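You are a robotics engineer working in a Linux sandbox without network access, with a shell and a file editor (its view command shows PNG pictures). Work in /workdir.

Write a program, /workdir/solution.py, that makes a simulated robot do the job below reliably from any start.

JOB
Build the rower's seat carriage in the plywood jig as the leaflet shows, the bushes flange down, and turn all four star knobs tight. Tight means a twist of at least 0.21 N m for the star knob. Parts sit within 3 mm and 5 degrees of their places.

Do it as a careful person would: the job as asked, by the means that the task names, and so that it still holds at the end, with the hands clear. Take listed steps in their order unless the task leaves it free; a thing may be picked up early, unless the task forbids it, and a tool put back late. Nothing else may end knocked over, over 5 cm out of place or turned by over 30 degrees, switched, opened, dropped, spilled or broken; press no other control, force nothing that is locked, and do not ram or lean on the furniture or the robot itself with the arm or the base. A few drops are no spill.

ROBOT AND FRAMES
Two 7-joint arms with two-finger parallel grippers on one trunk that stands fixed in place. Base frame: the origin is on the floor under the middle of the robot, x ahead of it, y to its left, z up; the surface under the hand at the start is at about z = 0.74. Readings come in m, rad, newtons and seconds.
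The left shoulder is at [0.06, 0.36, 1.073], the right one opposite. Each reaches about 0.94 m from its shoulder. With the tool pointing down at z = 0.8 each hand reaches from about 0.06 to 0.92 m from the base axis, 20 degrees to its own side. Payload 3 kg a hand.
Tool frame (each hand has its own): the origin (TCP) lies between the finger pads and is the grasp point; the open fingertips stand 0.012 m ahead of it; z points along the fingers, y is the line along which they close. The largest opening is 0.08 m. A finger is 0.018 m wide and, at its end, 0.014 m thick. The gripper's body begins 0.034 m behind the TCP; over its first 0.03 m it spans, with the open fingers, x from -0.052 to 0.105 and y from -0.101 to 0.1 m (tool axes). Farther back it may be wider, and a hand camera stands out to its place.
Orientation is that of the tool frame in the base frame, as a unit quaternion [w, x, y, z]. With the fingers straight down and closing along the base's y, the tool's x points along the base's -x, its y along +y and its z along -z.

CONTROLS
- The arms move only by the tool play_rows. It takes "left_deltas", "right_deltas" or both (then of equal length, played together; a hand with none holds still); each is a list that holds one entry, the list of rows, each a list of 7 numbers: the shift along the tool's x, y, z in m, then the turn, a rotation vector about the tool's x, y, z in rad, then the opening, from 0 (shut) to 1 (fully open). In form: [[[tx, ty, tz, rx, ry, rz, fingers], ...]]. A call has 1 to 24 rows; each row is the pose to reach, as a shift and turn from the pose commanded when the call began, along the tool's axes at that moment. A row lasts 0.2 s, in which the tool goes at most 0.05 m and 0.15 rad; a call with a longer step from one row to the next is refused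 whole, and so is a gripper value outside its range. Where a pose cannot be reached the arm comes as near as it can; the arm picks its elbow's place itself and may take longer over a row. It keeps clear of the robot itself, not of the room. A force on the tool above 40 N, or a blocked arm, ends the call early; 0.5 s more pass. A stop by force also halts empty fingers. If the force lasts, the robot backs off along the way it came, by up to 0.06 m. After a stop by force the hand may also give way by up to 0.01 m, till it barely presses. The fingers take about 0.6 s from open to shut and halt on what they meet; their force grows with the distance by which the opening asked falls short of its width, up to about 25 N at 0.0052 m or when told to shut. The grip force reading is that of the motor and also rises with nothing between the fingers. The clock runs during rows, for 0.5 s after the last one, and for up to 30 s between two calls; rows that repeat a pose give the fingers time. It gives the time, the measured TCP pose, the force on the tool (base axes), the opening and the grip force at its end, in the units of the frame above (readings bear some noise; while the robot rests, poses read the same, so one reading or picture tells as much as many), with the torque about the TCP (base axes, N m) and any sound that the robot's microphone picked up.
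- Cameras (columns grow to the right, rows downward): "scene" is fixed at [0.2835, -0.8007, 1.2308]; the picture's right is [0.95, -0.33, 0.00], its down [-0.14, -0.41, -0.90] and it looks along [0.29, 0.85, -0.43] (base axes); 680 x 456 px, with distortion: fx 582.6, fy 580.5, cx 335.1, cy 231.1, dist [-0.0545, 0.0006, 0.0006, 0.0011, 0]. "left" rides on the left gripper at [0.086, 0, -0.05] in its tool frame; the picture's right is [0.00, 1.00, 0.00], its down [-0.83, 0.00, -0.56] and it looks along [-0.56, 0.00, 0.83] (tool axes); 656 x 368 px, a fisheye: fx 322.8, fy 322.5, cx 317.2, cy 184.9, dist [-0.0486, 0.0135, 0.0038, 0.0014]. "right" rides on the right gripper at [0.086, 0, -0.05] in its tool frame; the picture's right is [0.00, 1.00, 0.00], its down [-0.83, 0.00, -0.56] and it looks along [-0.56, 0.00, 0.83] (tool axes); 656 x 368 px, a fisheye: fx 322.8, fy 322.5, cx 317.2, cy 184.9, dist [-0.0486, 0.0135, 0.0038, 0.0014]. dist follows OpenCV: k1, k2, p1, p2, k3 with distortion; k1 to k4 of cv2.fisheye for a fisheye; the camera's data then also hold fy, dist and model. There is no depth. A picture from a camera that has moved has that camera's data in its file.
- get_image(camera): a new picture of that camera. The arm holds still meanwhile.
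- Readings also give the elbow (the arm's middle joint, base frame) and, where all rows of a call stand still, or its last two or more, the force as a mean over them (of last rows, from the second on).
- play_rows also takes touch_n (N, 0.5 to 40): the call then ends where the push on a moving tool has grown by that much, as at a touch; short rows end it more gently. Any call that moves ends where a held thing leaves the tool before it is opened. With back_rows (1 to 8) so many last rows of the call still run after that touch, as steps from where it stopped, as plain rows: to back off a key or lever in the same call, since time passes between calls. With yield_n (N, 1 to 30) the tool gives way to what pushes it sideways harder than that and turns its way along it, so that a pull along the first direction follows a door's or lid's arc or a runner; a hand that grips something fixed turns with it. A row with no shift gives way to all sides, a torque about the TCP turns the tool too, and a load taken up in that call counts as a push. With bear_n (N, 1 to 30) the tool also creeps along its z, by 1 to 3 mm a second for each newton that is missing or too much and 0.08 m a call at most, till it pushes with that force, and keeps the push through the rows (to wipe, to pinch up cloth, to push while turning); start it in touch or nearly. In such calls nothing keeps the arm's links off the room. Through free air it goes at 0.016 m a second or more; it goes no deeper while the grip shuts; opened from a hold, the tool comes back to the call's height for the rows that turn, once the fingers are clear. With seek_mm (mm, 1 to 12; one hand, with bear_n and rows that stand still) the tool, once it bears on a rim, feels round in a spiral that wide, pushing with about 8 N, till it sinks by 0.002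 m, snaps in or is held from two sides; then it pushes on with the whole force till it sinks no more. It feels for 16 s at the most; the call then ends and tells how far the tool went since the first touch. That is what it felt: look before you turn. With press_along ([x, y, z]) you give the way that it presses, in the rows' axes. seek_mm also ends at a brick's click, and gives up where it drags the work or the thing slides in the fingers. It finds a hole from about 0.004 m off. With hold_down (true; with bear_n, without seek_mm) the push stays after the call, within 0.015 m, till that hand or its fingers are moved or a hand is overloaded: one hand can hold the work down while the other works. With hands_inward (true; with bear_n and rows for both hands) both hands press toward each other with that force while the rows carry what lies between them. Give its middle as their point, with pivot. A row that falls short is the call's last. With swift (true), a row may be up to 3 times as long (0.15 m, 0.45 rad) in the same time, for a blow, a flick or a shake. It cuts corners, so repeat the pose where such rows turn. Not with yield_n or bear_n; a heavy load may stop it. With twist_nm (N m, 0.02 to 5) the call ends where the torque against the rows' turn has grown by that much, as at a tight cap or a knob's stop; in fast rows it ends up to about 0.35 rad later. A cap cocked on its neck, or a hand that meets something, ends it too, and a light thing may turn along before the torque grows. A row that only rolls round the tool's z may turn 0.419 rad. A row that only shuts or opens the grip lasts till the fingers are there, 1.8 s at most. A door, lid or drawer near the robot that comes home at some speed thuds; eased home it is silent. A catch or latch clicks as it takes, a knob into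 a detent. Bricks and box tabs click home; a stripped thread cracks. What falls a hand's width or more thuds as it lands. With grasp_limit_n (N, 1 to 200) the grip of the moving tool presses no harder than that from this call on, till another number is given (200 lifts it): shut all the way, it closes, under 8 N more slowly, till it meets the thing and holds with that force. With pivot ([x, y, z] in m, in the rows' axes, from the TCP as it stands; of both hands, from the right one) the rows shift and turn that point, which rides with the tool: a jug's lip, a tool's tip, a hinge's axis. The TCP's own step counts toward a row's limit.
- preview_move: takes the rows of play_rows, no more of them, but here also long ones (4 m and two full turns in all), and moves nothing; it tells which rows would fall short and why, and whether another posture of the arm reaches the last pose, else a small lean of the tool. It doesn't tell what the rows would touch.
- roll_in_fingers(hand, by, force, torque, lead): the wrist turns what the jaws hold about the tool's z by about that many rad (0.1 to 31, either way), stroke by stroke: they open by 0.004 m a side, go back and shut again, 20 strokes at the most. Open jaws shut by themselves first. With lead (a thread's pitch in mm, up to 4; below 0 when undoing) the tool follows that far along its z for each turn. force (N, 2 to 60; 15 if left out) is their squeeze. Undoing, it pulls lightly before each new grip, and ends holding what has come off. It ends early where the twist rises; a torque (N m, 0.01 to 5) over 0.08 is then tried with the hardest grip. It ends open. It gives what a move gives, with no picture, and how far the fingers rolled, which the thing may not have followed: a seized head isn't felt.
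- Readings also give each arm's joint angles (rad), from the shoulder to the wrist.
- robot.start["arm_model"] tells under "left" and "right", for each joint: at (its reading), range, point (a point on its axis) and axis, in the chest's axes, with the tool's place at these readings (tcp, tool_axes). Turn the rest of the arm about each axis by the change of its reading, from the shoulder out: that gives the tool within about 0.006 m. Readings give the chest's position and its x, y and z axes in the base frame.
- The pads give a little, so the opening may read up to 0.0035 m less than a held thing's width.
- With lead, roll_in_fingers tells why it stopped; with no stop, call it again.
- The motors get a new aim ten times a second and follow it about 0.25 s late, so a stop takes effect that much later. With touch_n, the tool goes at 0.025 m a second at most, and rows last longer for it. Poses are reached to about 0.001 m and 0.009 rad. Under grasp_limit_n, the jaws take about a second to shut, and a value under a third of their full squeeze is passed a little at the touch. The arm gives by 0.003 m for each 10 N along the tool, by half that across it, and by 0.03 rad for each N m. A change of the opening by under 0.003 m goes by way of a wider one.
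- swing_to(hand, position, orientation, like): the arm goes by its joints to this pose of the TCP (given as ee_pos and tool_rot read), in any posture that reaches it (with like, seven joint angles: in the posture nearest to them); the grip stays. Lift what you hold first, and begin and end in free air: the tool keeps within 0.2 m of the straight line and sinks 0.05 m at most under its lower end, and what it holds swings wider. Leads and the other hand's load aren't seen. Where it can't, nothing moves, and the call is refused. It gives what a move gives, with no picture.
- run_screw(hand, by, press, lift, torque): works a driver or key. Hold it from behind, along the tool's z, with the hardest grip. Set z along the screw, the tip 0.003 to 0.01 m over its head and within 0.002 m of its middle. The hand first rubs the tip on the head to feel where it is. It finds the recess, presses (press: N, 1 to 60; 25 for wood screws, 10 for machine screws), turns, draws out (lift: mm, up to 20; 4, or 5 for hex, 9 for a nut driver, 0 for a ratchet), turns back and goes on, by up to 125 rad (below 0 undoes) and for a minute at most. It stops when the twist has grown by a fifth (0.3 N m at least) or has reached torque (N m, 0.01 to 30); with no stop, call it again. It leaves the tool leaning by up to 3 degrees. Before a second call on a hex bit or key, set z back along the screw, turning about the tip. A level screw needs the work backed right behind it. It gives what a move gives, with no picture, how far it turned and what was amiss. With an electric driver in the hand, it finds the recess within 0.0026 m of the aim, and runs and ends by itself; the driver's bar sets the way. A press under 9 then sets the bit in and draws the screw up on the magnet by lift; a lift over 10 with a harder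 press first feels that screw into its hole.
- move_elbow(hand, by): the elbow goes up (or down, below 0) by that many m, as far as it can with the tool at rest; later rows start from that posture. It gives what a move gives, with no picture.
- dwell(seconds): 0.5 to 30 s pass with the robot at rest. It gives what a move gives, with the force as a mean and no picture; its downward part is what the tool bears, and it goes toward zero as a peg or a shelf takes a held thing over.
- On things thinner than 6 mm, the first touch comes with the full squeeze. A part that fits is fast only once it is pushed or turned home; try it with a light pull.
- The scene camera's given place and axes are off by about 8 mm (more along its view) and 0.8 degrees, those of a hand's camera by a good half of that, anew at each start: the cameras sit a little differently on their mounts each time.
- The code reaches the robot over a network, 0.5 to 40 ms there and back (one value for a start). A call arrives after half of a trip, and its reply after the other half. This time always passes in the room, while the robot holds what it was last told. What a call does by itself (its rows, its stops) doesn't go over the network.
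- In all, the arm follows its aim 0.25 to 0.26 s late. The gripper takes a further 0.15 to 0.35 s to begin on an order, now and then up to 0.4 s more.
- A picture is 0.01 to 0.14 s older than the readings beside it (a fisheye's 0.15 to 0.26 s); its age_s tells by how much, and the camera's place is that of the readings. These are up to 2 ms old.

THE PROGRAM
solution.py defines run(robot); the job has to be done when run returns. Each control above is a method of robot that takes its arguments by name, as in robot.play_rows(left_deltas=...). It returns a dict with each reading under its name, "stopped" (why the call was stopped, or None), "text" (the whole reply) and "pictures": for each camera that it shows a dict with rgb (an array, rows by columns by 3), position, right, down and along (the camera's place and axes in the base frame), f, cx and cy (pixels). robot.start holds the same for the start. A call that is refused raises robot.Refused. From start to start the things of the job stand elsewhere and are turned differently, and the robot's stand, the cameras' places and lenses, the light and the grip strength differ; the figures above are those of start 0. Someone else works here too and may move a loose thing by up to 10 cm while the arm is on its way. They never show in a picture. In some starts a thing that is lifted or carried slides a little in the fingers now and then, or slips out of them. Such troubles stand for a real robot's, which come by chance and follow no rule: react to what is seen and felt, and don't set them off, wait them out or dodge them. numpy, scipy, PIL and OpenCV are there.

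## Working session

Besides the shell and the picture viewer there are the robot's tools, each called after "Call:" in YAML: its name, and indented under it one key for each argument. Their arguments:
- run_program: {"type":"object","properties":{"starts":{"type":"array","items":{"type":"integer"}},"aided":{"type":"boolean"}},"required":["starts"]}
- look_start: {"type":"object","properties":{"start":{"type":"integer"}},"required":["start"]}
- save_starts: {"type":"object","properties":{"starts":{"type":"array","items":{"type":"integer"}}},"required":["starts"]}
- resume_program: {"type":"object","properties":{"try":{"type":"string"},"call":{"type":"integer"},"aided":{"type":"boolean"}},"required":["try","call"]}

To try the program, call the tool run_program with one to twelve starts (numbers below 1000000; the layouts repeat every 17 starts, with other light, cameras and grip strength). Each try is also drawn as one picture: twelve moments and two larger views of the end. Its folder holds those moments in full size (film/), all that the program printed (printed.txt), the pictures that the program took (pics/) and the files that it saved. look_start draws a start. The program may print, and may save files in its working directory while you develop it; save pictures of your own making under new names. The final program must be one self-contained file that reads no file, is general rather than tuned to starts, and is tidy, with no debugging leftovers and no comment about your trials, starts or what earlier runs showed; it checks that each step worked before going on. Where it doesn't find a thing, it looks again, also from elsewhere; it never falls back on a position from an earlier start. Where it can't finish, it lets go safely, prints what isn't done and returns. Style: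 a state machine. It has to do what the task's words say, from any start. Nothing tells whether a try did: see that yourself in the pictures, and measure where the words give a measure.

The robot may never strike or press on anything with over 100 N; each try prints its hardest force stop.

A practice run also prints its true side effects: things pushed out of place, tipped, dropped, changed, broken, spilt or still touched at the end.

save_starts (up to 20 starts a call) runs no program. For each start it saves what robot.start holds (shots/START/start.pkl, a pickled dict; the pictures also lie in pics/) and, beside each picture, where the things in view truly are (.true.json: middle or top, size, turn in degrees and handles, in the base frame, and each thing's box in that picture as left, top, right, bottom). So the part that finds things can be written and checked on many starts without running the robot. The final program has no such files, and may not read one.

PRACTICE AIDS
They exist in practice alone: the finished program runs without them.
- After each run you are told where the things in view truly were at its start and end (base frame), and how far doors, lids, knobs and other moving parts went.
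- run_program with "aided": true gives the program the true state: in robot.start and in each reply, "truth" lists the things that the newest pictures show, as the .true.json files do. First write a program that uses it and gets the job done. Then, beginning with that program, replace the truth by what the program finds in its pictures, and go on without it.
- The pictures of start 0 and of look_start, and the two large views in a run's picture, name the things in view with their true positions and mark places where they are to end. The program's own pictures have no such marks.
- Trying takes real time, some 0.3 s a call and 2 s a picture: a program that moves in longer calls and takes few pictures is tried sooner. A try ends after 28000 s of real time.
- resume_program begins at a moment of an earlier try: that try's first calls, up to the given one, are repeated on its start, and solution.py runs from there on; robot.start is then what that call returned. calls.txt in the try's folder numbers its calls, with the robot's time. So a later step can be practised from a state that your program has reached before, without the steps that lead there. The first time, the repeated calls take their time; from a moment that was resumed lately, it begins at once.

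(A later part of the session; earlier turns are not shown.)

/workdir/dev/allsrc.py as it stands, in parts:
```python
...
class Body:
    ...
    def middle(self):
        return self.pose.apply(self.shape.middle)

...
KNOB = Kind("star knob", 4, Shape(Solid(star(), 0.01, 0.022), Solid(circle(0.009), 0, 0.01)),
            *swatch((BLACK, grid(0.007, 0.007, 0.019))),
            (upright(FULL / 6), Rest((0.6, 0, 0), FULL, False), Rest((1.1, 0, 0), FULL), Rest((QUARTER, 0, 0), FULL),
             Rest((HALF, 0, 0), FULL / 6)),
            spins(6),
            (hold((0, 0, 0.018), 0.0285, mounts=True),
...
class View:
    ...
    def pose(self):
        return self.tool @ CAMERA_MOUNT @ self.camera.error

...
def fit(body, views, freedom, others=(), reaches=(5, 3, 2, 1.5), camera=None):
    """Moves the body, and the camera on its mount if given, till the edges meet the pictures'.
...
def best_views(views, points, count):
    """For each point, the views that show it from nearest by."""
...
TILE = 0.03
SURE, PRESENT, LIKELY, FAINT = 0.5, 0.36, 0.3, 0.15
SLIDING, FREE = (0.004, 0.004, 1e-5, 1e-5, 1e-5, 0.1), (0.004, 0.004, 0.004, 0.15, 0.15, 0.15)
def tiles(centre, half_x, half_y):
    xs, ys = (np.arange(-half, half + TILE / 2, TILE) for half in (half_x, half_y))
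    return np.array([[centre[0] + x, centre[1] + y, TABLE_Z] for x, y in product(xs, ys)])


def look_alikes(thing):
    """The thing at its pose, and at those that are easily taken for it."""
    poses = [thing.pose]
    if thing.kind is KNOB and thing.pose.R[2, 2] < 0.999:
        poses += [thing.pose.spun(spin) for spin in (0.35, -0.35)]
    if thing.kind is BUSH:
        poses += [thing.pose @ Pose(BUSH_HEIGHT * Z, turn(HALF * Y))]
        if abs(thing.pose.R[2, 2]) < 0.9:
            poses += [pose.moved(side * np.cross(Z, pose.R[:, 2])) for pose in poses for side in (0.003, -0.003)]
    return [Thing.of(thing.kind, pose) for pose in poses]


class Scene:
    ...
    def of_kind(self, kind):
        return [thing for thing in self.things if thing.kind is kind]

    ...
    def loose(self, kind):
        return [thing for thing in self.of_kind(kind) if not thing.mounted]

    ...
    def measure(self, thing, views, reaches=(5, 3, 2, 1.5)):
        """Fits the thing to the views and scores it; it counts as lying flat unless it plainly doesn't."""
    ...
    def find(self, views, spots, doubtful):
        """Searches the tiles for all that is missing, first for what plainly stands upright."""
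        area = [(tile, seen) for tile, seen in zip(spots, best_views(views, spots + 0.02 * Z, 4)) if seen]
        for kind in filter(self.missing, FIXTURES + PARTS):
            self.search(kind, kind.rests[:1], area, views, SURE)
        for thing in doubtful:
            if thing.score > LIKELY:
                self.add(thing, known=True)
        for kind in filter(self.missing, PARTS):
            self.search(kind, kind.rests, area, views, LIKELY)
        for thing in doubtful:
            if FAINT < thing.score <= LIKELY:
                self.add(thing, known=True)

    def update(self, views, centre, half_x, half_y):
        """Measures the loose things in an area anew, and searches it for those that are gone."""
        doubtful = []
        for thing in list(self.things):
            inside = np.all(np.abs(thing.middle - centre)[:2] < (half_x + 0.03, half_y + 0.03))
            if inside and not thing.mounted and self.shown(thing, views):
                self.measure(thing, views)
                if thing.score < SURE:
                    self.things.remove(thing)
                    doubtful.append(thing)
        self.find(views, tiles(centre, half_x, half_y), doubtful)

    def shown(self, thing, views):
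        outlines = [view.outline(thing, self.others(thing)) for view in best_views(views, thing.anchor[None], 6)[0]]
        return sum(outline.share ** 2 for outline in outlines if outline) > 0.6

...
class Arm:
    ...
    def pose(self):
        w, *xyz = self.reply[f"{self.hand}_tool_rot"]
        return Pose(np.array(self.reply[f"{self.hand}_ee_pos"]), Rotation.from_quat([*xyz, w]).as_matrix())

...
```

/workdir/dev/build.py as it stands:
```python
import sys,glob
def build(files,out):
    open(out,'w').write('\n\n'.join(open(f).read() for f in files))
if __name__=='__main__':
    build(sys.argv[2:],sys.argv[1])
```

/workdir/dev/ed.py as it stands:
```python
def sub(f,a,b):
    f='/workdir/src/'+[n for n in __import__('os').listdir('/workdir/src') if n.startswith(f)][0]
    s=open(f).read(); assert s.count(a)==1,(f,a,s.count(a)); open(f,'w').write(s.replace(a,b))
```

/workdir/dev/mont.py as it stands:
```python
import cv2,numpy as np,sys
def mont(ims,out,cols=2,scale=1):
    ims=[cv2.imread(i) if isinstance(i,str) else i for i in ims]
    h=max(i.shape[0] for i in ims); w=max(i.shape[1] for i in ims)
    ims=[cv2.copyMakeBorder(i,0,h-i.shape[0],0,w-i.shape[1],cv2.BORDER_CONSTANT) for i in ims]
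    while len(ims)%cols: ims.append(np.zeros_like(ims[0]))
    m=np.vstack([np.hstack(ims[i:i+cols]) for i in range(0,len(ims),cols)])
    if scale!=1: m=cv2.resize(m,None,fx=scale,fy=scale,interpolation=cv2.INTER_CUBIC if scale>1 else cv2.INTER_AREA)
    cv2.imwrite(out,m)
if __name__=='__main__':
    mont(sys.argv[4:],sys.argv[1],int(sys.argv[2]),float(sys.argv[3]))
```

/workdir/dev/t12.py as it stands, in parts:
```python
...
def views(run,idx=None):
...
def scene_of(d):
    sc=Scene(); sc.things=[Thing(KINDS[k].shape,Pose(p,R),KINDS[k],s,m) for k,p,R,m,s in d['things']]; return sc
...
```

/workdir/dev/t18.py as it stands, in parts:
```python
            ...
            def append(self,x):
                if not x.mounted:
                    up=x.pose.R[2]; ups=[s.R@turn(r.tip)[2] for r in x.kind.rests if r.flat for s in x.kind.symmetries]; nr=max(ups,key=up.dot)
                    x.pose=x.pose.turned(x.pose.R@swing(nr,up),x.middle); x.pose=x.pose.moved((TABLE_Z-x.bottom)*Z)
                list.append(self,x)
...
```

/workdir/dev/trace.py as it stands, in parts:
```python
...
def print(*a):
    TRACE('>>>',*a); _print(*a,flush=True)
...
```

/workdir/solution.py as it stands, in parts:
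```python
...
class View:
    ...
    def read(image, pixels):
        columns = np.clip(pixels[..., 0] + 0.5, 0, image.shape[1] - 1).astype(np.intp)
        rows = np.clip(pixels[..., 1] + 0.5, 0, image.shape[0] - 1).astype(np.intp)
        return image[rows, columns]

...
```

```bash
cd /workdir/dev; python3 - <<'EOF'
from ed import sub
sub('m4','''SURE, PRESENT, LIKELY, FAINT = 0.5, 0.36, 0.3, 0.15''','''PLAIN, SURE, PRESENT, LIKELY, FAINT = 0.65, 0.5, 0.36, 0.3, 0.15''')
sub('m4','''def look_alikes(thing):''','''def in_sight(spots, views):
    """The tiles that show, each with its best views."""
    return [(tile, seen) for tile, seen in zip(spots, best_views(views, spots + 0.02 * Z, 4)) if seen]


def look_alikes(thing):''')
sub('m4','''        area = [(tile, seen) for tile, seen in zip(spots, best_views(views, spots + 0.02 * Z, 4)) if seen]
''','''        area = in_sight(spots, views)
''')
sub('m4','''        doubtful = []
        for thing in list(self.things):
            inside = np.all(np.abs(thing.middle - centre)[:2] < (half_x + 0.03, half_y + 0.03))
            if inside and not thing.mounted and self.shown(thing, views):
                self.measure(thing, views)
                if thing.score < SURE:
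                    self.things.remove(thing)
                    doubtful.append(thing)
        self.find(views, tiles(centre, half_x, half_y), doubtful)
''','''        def concerned(thing):
            inside = np.all(np.abs(thing.middle - centre)[:2] < (half_x + 0.03, half_y + 0.03))
            return inside and not thing.mounted and self.shown(thing, views)

        doubtful = []
        for thing in filter(concerned, list(self.things)):
            self.measure(thing, views)
            if thing.score < SURE:
                self.things.remove(thing)
                doubtful.append(thing)
        self.find(views, tiles(centre, half_x, half_y), doubtful)
        for knob in self.of_kind(KNOB):
            if knob.score < PLAIN and concerned(knob):
                self.reconsider(knob, views)

    def reconsider(self, knob, views):
        """Tries a knob in all its rests, since it looks much alike in them, and keeps the best fit."""
        self.things.remove(knob)
        guesses = list(self.guesses(KNOB, KNOB.rests, in_sight(tiles(knob.middle, 0, 0), views)))
        for guess in guesses:
            self.measure(guess, views)
        best = max([knob, *guesses], key=lambda guess: guess.score + 0.05 * (guess is knob))
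        knob.pose, knob.score = best.pose, best.score
        self.things.append(knob)
''')
EOF
cat util.py | head -30; cat > t19.py <<'EOF'
from t12 import *
L,vs=views('016_start50',list(range(180,198))+[206,207,208,209])
for idx in (range(180,198),[206,207],[208,209]):
    g=[vs[i] for i in idx]; sc=scene_of(L[idx[-1]]); t=time.time()
    sc.update(g,np.array([0.523,0.349,0.75]),0.15,0.15)
    print(time.time()-t,[(t.middle.round(4),t.pose.R[:,2].round(2),round(t.score,2)) for t in sc.loose(KNOB)])
EOF
python3 t19.py; grep -h "survey.*star knob" ../runs/01[0-9]_start*/trace.txt /dev/null -H | cut -c1-260
```

```text
import os; os.environ["OMP_NUM_THREADS"]="1"; os.environ["OPENBLAS_NUM_THREADS"]="1"
import sys,pickle,glob,time,os,importlib,numpy as np,cv2
sys.path.insert(0,'/workdir/dev')
from mont import mont
np.set_printoptions(precision=4,suppress=True,linewidth=170)
src=''.join(open(f).read()+'\n\n' for f in sorted(glob.glob('/workdir/src/m*.py')))
exec(compile(src,'allsrc','exec'))
open('/workdir/dev/allsrc.py','w').write(src)
def loadviews(run):
    L=pickle.load(open(glob.glob(f'/workdir/runs/{run}/log.pkl')[-1],'rb')); cams={h:Camera() for h in HANDS}; vs=[]
    for d in L:
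        if d['cam']=='scene': continue
        v=View(d,cams[d['cam']],np.array(d['tool'][0]),d.get('opening',0.08)); v.d=d; v.name=d['name']; vs.append(v)
    return vs,cams
def truth(vs):
    T={}
    for v in vs:
        for t in v.d.get('truth') or []: T[(t['name'],tuple(t['centre']))]=t
    return list(T.values())
def overlay(v,bodies,scale=2,at=None,half=60,gain=1.0):
    im=np.clip(v.d['rgb'][...,::-1]*float(gain),0,255).astype(np.uint8); o=np.zeros(2)
    if at is not None:
        c=v.project(at).round().astype(int); o=c-half
        im=cv2.getRectSubPix(im,(2*half+1,2*half+1),tuple(map(float,c)))
    im=cv2.resize(im,None,fx=scale,fy=scale,interpolation=cv2.INTER_CUBIC)
    for b in bodies:
        ol=v.outline(b,[x for x in bodies if x is not b])
        if ol is None: continue
        for p in (ol.pixels-o+0.5)*scale-0.5: cv2.circle(im,tuple((p*16).astype(int)),12 if scale<3 else 18,(0,255,0),-1,cv2.LINE_AA,4)
    return im
1.5261080265045166 [(array([0.8248, 0.2659, 0.751 ]), array([ 0., -0.,  1.]), np.float64(0.74)), (array([0.518, 0.238, 0.751]), array([ 0., -0.,  1.]), np.float64(0.77)), (array([0.5227, 0.3459, 0.7532]), array([-0.23,  0.86,  0.45]), np.float64(0.61))]
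0.6831798553466797 [(array([0.5233, 0.3462, 0.7532]), array([-0.22,  0.86,  0.45]), np.float64(0.79))]
0.7208514213562012 [(array([0.5228, 0.3467, 0.7529]), array([-0.2 ,  0.81,  0.55]), np.float64(0.76))]
../runs/013_start17/trace.txt:[ 606 v99 c485] survey 18 (jig [0.657 0.05  0.783] 0.432) (star knob [ 0.42  -0.041  0.75 ] 0.801) (leaflet [0.961 0.041 0.873] 0.435) missing []
../runs/013_start19/trace.txt:[ 570 v79 c339] survey 18 (leaflet [0.972 0.091 0.873] 0.783) (cover plate [ 0.889 -0.341  0.759] 0.813) (star knob [0.46 0.2  0.75] 0.801) (bush [0.686 0.028 0.77 ] 0.626) missing ['plate rest']
../runs/013_start19/trace.txt:[ 675 v101 c428] survey 18 (leaflet [0.972 0.092 0.873] 0.813) (cover plate [ 0.889 -0.341  0.759] 0.803) (star knob [0.46 0.2  0.75] 0.795) (bush [0.686 0.028 0.77 ] 0.636) missing ['plate rest']
../runs/013_start19/trace.txt:[ 799 v137 c538] survey 18 (leaflet [0.972 0.092 0.873] 0.799) (cover plate [ 0.888 -0.341  0.759] 0.815) (star knob [0.46  0.2   0.751] 0.8) (bush [0.686 0.028 0.77 ] 0.632) missing ['plate rest']
../runs/013_start22/trace.txt:[ 410 v39 c128] survey 18 (leaflet [0.924 0.102 0.873] 0.77) (cover plate [ 0.673 -0.278  0.759] 0.897) (star knob [0.661 0.254 0.753] 0.607) (bush [0.711 0.235 0.749] 0.516) missing ['plate rest']
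../runs/013_start25/trace.txt:[ 395 v70 c286] survey 18 (leaflet [1.001 0.099 0.873] 0.641) (star knob [0.5   0.042 0.75 ] 0.773) missing []
../runs/013_start25/trace.txt:[ 512 v98 c417] survey 18 (leaflet [0.999 0.1   0.873] 0.712) (star knob [0.5   0.042 0.75 ] 0.777) missing []
../runs/013_start25/trace.txt:[ 759 v142 c685] survey 18 (leaflet [0.999 0.1   0.873] 0.712) (star knob [0.5   0.042 0.75 ] 0.77) missing []
../runs/013_start25/trace.txt:[ 819 v162 c754] survey 18 (leaflet [1.    0.102 0.873] 0.72) (star knob [0.5   0.042 0.751] 0.785) missing []
../runs/013_start33/trace.txt:[ 870 v140 c647] survey 18 (leaflet [ 0.974 -0.066  0.873] 0.766) (cover plate [ 0.797 -0.132  0.757] 0.873) (star knob [0.548 0.149 0.75 ] 0.741) missing []
../runs/013_start33/trace.txt:[ 923 v160 c715] survey 18 (leaflet [ 0.973 -0.069  0.873] 0.801) (cover plate [ 0.797 -0.132  0.757] 0.886) (star knob [0.548 0.149 0.75 ] 0.775) missing []
../runs/013_start33/trace.txt:[ 976 v180 c783] survey 18 (leaflet [ 0.973 -0.069  0.873] 0.801) (cover plate [ 0.797 -0.132  0.756] 0.878) (star knob [0.548 0.149 0.75 ] 0.766) missing []
../runs/013_start33/trace.txt:[1025 v200 c852] survey 18 (leaflet [ 0.974 -0.069  0.873] 0.78) (cover plate [ 0.797 -0.132  0.757] 0.881) (star knob [0.548 0.149 0.75 ] 0.761) missing []
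../runs/013_start33/trace.txt:[1076 v220 c920] survey 18 (leaflet [ 0.974 -0.069  0.873] 0.78) (cover plate [ 0.797 -0.132  0.757] 0.874) (star knob [0.548 0.149 0.75 ] 0.746) missing []
../runs/013_start33/trace.txt:[1124 v240 c989] survey 18 (leaflet [ 0.974 -0.069  0.873] 0.752) (cover plate [ 0.797 -0.132  0.756] 0.889) (star knob [0.549 0.149 0.75 ] 0.758) missing []
../runs/013_start33/trace.txt:[1171 v260 c1057] survey 18 (leaflet [ 0.974 -0.069  0.873] 0.752) (cover plate [ 0.797 -0.132  0.756] 0.872) (star knob [0.548 0.149 0.75 ] 0.76) missing []
../runs/013_start33/trace.txt:[1219 v280 c1125] survey 18 (leaflet [ 0.975 -0.071  0.873] 0.721) (cover plate [ 0.797 -0.132  0.756] 0.885) (star knob [0.548 0.149 0.75 ] 0.774) missing []
../runs/013_start33/trace.txt:[1269 v300 c1193] survey 18 (leaflet [ 0.975 -0.071  0.873] 0.721) (cover plate [ 0.797 -0.132  0.756] 0.88) (star knob [0.548 0.149 0.75 ] 0.776) missing []
../runs/013_start33/trace.txt:[1319 v320 c1262] survey 18 (leaflet [ 0.975 -0.069  0.873] 0.777) (cover plate [ 0.797 -0.132  0.756] 0.883) (star knob [0.548 0.149 0.749] 0.766) missing []
../runs/013_start33/trace.txt:[1373 v340 c1335] survey 18 (leaflet [ 0.975 -0.069  0.873] 0.777) (cover plate [ 0.797 -0.132  0.756] 0.876) (star knob [0.548 0.149 0.75 ] 0.76) missing []
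../runs/013_start33/trace.txt:[1424 v360 c1405] survey 18 (leaflet [ 0.975 -0.069  0.873] 0.754) (cover plate [ 0.797 -0.132  0.756] 0.89) (star knob [0.549 0.149 0.75 ] 0.743) missing []
../runs/015_start36/trace.txt:[ 257 v39 c128] survey 18 (leaflet [0.971 0.092 0.873] 0.807) (cover plate [ 0.89 -0.34  0.76] 0.88) (star knob [0.806 0.173 0.75 ] 0.773) missing ['plate rest']
../runs/015_start36/trace.txt:[ 605 v95 c531] survey 18 (leaflet [0.972 0.092 0.873] 0.777) (cover plate [ 0.89  -0.341  0.76 ] 0.863) (star knob [0.806 0.173 0.75 ] 0.768) (small roller [ 0.532 -0.078  0.754] 0.847) missing ['plate rest']
../runs/015_start36/trace.txt:[ 806 v131 c745] survey 18 (leaflet [0.972 0.094 0.873] 0.792) (star knob [0.806 0.173 0.75 ] 0.77) (cover plate [ 0.531 -0.035  0.766] 0.843) missing []
../runs/015_start36/trace.txt:[1125 v159 c914] survey 18 (leaflet [0.972 0.092 0.873] 0.8) (star knob [0.685 0.236 0.762] 0.737) missing []
../runs/015_start37/trace.txt:[1420 v226 c1198] survey 18 (leaflet [0.969 0.062 0.873] 0.748) (star knob [0.675 0.503 0.754] 0.547) missing []
../runs/015_start37/trace.txt:[1647 v248 c1296] survey 18 (leaflet [0.97  0.062 0.873] 0.768) (star knob [0.675 0.503 0.754] 0.588) missing []
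../runs/015_start37/trace.txt:[1692 v266 c1351] survey 18 (leaflet [0.969 0.063 0.873] 0.754) (star knob [0.675 0.503 0.754] 0.617) missing []
../runs/015_start37/trace.txt:[1736 v284 c1406] survey 18 (leaflet [0.969 0.063 0.873] 0.754) (star knob [0.675 0.503 0.754] 0.642) missing []
../runs/015_start39/trace.txt:[ 339 v39 c130] survey 18 (jig [0.607 0.1   0.782] 0.328) (leaflet [0.924 0.102 0.873] 0.765) (cover plate [ 0.673 -0.278  0.759] 0.905) (star knob [0.661 0.254 0.753] 0.631) (bush [0.711 0.235 0.748] 0.535) missing ['plate rest']
../runs/015_start40/trace.txt:[ 457 v75 c337] survey 18 (leaflet [ 0.923 -0.083  0.873] 0.719) (cover plate [ 0.676 -0.291  0.76 ] 0.809) (star knob [0.501 0.241 0.75 ] 0.767) missing ['plate rest']
../runs/015_start40/trace.txt:[ 647 v111 c570] survey 18 (leaflet [ 0.924 -0.087  0.873] 0.809) (cover plate [ 0.676 -0.29   0.76 ] 0.82) (star knob [0.501 0.241 0.75 ] 0.771) missing ['plate rest']
../runs/015_start40/trace.txt:[1129 v153 c848] survey 18 (leaflet [ 0.924 -0.087  0.873] 0.809) (star knob [0.501 0.241 0.75 ] 0.769) (star knob [0.501 0.086 0.755] 0.618) missing []
../runs/015_start40/trace.txt:[1539 v179 c993] survey 18 (leaflet [ 0.925 -0.087  0.873] 0.746) (star knob [0.501 0.086 0.755] 0.608) missing []
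../runs/015_start40/trace.txt:[1581 v197 c1048] survey 18 (leaflet [ 0.925 -0.087  0.873] 0.746) (star knob [0.501 0.086 0.754] 0.636) missing []
../runs/015_start40/trace.txt:[1622 v215 c1103] survey 18 (leaflet [ 0.925 -0.087  0.873] 0.746) (star knob [0.501 0.086 0.754] 0.623) missing []
../runs/015_start42/trace.txt:[ 268 v38 c124] survey 18 (leaflet [0.999 0.101 0.873] 0.742) (star knob [0.91  0.504 0.75 ] 0.727) missing []
../runs/015_start42/trace.txt:[ 432 v66 c266] survey 18 (leaflet [1.002 0.102 0.873] 0.732) (star knob [0.91  0.504 0.75 ] 0.757) (bush [0.661 0.287 0.747] 0.461) missing []
../runs/015_start42/trace.txt:[ 707 v118 c600] survey 18 (leaflet [0.999 0.101 0.873] 0.726) (star knob [0.91  0.504 0.751] 0.725) missing []
../runs/015_start42/trace.txt:[ 849 v146 c761] survey 18 (leaflet [1.001 0.104 0.873] 0.748) (star knob [0.91  0.504 0.75 ] 0.74) missing ['cover plate']
../runs/015_start42/trace.txt:[ 917 v164 c817] survey 18 (leaflet [1.    0.103 0.873] 0.705) (star knob [0.91  0.504 0.75 ] 0.74) (cover plate [1.088 0.617 0.753] 0.34) missing []
../runs/015_start42/trace.txt:[ 976 v182 c872] survey 18 (leaflet [1.001 0.104 0.873] 0.746) (star knob [0.91  0.504 0.75 ] 0.726) (cover plate [1.088 0.617 0.753] 0.34) missing []
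../runs/015_start42/trace.txt:[1023 v200 c929] survey 18 (leaflet [0.999 0.103 0.873] 0.763) (star knob [0.91  0.504 0.75 ] 0.74) (cover plate [1.088 0.617 0.753] 0.34) missing []
../runs/015_start43/trace.txt:[ 964 v155 c827] survey 18 (jig [0.607 0.    0.783] 0.464) (leaflet [0.922 0.    0.873] 0.809) missing ['plate rest', 'star knob']
../runs/015_start44/trace.txt:[ 267 v39 c128] survey 18 (jig [0.658 0.05  0.782] 0.426) (leaflet [0.967 0.041 0.873] 0.775) (star knob [0.715 0.525 0.749] 0.752) missing ['plate rest']
../runs/015_start44/trace.txt:[ 509 v75 c342] survey 18 (jig [0.658 0.05  0.782] 0.426) (leaflet [0.967 0.041 0.873] 0.775) (star knob [0.715 0.524 0.749] 0.756) (large roller [ 0.817 -0.192  0.762] 0.731) missing ['plate rest']
../runs/015_start44/trace.txt:[ 779 v119 c621] survey 18 (jig [0.658 0.05  0.782] 0.426) (leaflet [0.967 0.042 0.873] 0.784) (star knob [0.714 0.525 0.749] 0.779) missing ['cover plate']
../runs/015_start44/trace.txt:[ 841 v137 c676] survey 18 (jig [0.656 0.05  0.782] 0.426) (leaflet [0.967 0.042 0.873] 0.784) (star knob [0.714 0.525 0.749] 0.747) missing ['cover plate']
../runs/015_start44/trace.txt:[ 906 v155 c732] survey 18 (jig [0.656 0.05  0.782] 0.426) (leaflet [0.967 0.04  0.873] 0.733) (star knob [0.715 0.524 0.75 ] 0.755) missing ['cover plate']
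../runs/015_start44/trace.txt:[ 965 v173 c788] survey 18 (jig [0.656 0.05  0.782] 0.426) (leaflet [0.967 0.04  0.873] 0.733) (star knob [0.715 0.524 0.75 ] 0.762) missing ['cover plate']
../runs/016_start46/trace.txt:[1709 v159 c917] survey 18 (jig [0.607 0.1   0.783] 0.445) (leaflet [0.886 0.18  0.873] 0.768) (star knob [0.646 0.258 0.753] 0.481) missing []
../runs/016_start46/trace.txt:[1923 v182 c1024] survey 18 (jig [0.607 0.1   0.783] 0.445) (leaflet [0.886 0.18  0.873] 0.769) (star knob [0.646 0.258 0.753] 0.458) missing []
../runs/016_start46/trace.txt:[1972 v200 c1079] survey 18 (jig [0.607 0.099 0.783] 0.445) (leaflet [0.886 0.177 0.873] 0.76) (star knob [0.646 0.258 0.753] 0.503) missing []
../runs/016_start46/trace.txt:[2025 v218 c1135] survey 18 (jig [0.607 0.099 0.783] 0.445) (leaflet [0.886 0.177 0.873] 0.748) (star knob [0.646 0.258 0.753] 0.493) missing []
../runs/016_start48/trace.txt:[1639 v165 c918] survey 18 (leaflet [ 0.909 -0.028  0.873] 0.76) (star knob [0.577 0.113 0.754] 0.638) missing []
../runs/016_start50/trace.txt:[1632 v198 c1022] survey 18 (leaflet [ 0.975 -0.069  0.873] 0.684) (star knob [0.523 0.348 0.75 ] 0.505) missing []
../runs/016_start52/trace.txt:[ 709 v59 c211] survey 18 (leaflet [0.922 0.099 0.873] 0.674) (star knob [0.543 0.541 0.754] 0.601) (bush [0.516 0.57  0.749] 0.51) missing ['plate rest']
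../runs/016_start52/trace.txt:[1083 v108 c529] survey 18 (leaflet [0.922 0.101 0.873] 0.829) (star knob [0.543 0.54  0.754] 0.6) (small roller [0.463 0.035 0.754] 0.877) missing ['plate rest']
../runs/016_start52/trace.txt:[1262 v140 c694] survey 18 (leaflet [0.922 0.101 0.873] 0.829) (star knob [0.543 0.54  0.754] 0.624) (seat block [0.565 0.277 0.751] 0.824) missing ['plate rest']
../runs/016_start52/trace.txt:[1508 v172 c872] survey 18 (leaflet [0.922 0.099 0.873] 0.778) (star knob [0.543 0.54  0.754] 0.604) (cover plate [ 0.655 -0.086  0.787] 0.831) missing []
../runs/016_start56/trace.txt:[ 552 v39 c126] survey 18 (leaflet [0.924 0.104 0.873] 0.811) (cover plate [ 0.673 -0.278  0.759] 0.879) (star knob [0.66  0.254 0.754] 0.646) (bush [0.711 0.235 0.749] 0.466) missing ['plate rest']
```

```bash
cd /workdir/dev; (python3 t5.py 0 1 2 3 4 5 6 7 > /tmp/a.txt 2>&1 &  python3 t5.py 8 9 10 11 12 13 15 16 > /tmp/b.txt 2>&1; wait); cut -c1-420 /tmp/a.txt /tmp/b.txt
```

```text
0 9s views9+9 buL buL buL buL laR laR smR smR seL coR stL5 stL stL [star knob left m12 [0.89 0.38] tilt 15->15 at [ 0.46 -0.  ] up 1.0 1s] stR views9+9
1 7s views9+9 buL buL buL buL laL laR smR smL seL coR stL5 stL stL stL views9+9
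2 10s views9+9 [rescue star knob right m12 [ 0.79 -0.01] tilt 7->7 at [0.46 0.04] up 1.0 1s] buL buL buL buL laR laR smR smR seL [cover plate right m12 [ 0.89 -0.34] tilt 12->15 at [ 0.46 -0.12] up 1.0 1s] coR stL stL5 stL5 stL views9+9
3 10s views9+9 buL buL buL buL* laR laR smR smR seR* [cover plate right m12 [ 0.86 -0.31] tilt 7->15 at [ 0.46 -0.  ] up 1.0 1s] coR stL stL5 stL stL views9+9
4 8s views9+9 [rescue star knob left m12 [0.77 0.16] tilt 0->0 at [ 0.42 -0.2 ] up 1.0 1s] buL buL buL buL laL laR smR smR seL coR stR stL stL stL views9+9
5 12s views9+9 [rescue star knob left m2 [0.66 0.25] tilt 3->45 at [0.42 0.24] up 1.0 1s] buL buL buL [bush left m5 [0.71 0.24] tilt 3->3 at [ 0.7  -0.12] up -0.1 3s] [bush right m2 [ 0.7  -0.12] tilt 12->83 at [ 0.46 -0.24] up 1.0 1s] buR laR laL smL smR seL coR stL stL5 stL stL views9+9
6 13s views9+9 [rescue star knob right m5 [ 0.73 -0.1 ] tilt 0->0 at [0.42 0.12] up 1.0 3s] [rescue star knob right m12 [ 0.78 -0.03] tilt 8->7 at [0.5  0.24] up 1.0 2s] buR buL buL buL laR laR smR smR seL coR* stR5 stL stL stL views9+9
7 12s views9+9 [rescue star knob right m12 [ 0.58 -0.04] tilt 8->8 at [ 0.5  -0.08] up 1.0 1s] [rescue star knob left m12 [0.85 0.02] tilt 22->23 at [ 0.42 -0.2 ] up 1.0 1s] buL buL buL [bush left m12 [0.65 0.4 ] tilt 12->83 at [0.42 0.16] up 1.0 1s] buR laR laR smR smR seR coR stR stR stL [star knob left m5 [0.94 0.35] tilt 38->38 at [ 0.5 -0. ] up 1.0 2s] stR views9+9
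8 11s views9+9 [rescue star knob right m12 [ 0.82 -0.06] tilt 7->8 at [0.5  0.04] up 1.0 1s] buL buL buL buL* laL laR smR smR seL coR stL stL stL [star knob left m12 [0.91 0.5 ] tilt 30->30 at [ 0.5 -0. ] up 1.0 1s] stR views9+9
9 11s views9+9 [rescue star knob left m5 [0.57 0.21] tilt 0->0 at [0.42 0.04] up 1.0 3s] buL buL buL buL laR laR smR smR seL coR stL stL stL stL views9+9
10 9s views9+9 buL buL buL buL laR laR smR smR seL coR stL5 stL stL stL* views9+9
11 8s views9+9 [rescue star knob right m12 [ 0.49 -0.04] tilt 0->0 at [ 0.42 -0.04] up 1.0 1s] buL buL buL buL laR laR smR smR seL coR stR stL stL5 stL views9+9
12 12s views9+9 [rescue star knob left m5 [0.73 0.16] tilt 7->8 at [0.42 0.04] up 1.0 3s] buL buL buL buL laR laR smR smR seL [cover plate right m12 [ 0.76 -0.26] tilt 3->8 at [ 0.58 -0.16] up 1.0 1s] coR stL stL5 stL stR5 views9+9
13 7s views9+9 buL buL buL buL laL laR smR smR seL coR stL stL stL5 stL views9+9
15 9s views9+9 buL buL buL buL laR laR smR smR seL5 coR stL5 stL stL [star knob left m12 [0.91 0.27] tilt 23->22 at [ 0.42 -0.  ] up 1.0 1s] stR views9+9
16 13s views9+9 buL buL [bush left m12 [0.66 0.41] tilt 2->3 at [ 0.5 -0. ] up -0.1 1s] [bush right m5 [ 0.5 -0. ] tilt 12->83 at [ 0.42 -0.2 ] up 1.0 1s] buR [bush left m12 [0.89 0.21] tilt 15->15 at [ 0.5 -0. ] up 1.0 2s] buR laR laL* smR smR seL coR* stR stL stL stL views9+9
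```

```bash
cd /workdir; cp -r src dev/src_v4; python3 dev/build.py solution.py src/m*.py dev/trace.py; python3 -c "import ast;ast.parse(open('solution.py').read())"; grep -c probe solution.py; tail -12 solution.py
```

```text
0
             load=(self.load.kind.name,self.load.pose.p,self.load.pose.R) if self.load else None,q=self.angles,call=len(_CALLS),
             things=[(t.kind.name,t.pose.p,t.pose.R,t.mounted,t.score) for t in _STATE['job'].scene.things])
    _LOG.append(d)
    return View(r['pictures'][self.hand],self.camera,p.p,self.opening)
Arm.look=_look2
def run(robot):
    _STATE['out']=open('trace.txt','w')
    job=_STATE['job']=Job(_Robot(robot))
    try: job.run()
    finally:
        print('end',round(time.time()-_T0),job.arm.reply['clock'],'troubles',job.troubles)
        pickle.dump(_LOG,open('log.pkl','wb')); pickle.dump(_CALLS,open('calls.pkl','wb'))
```

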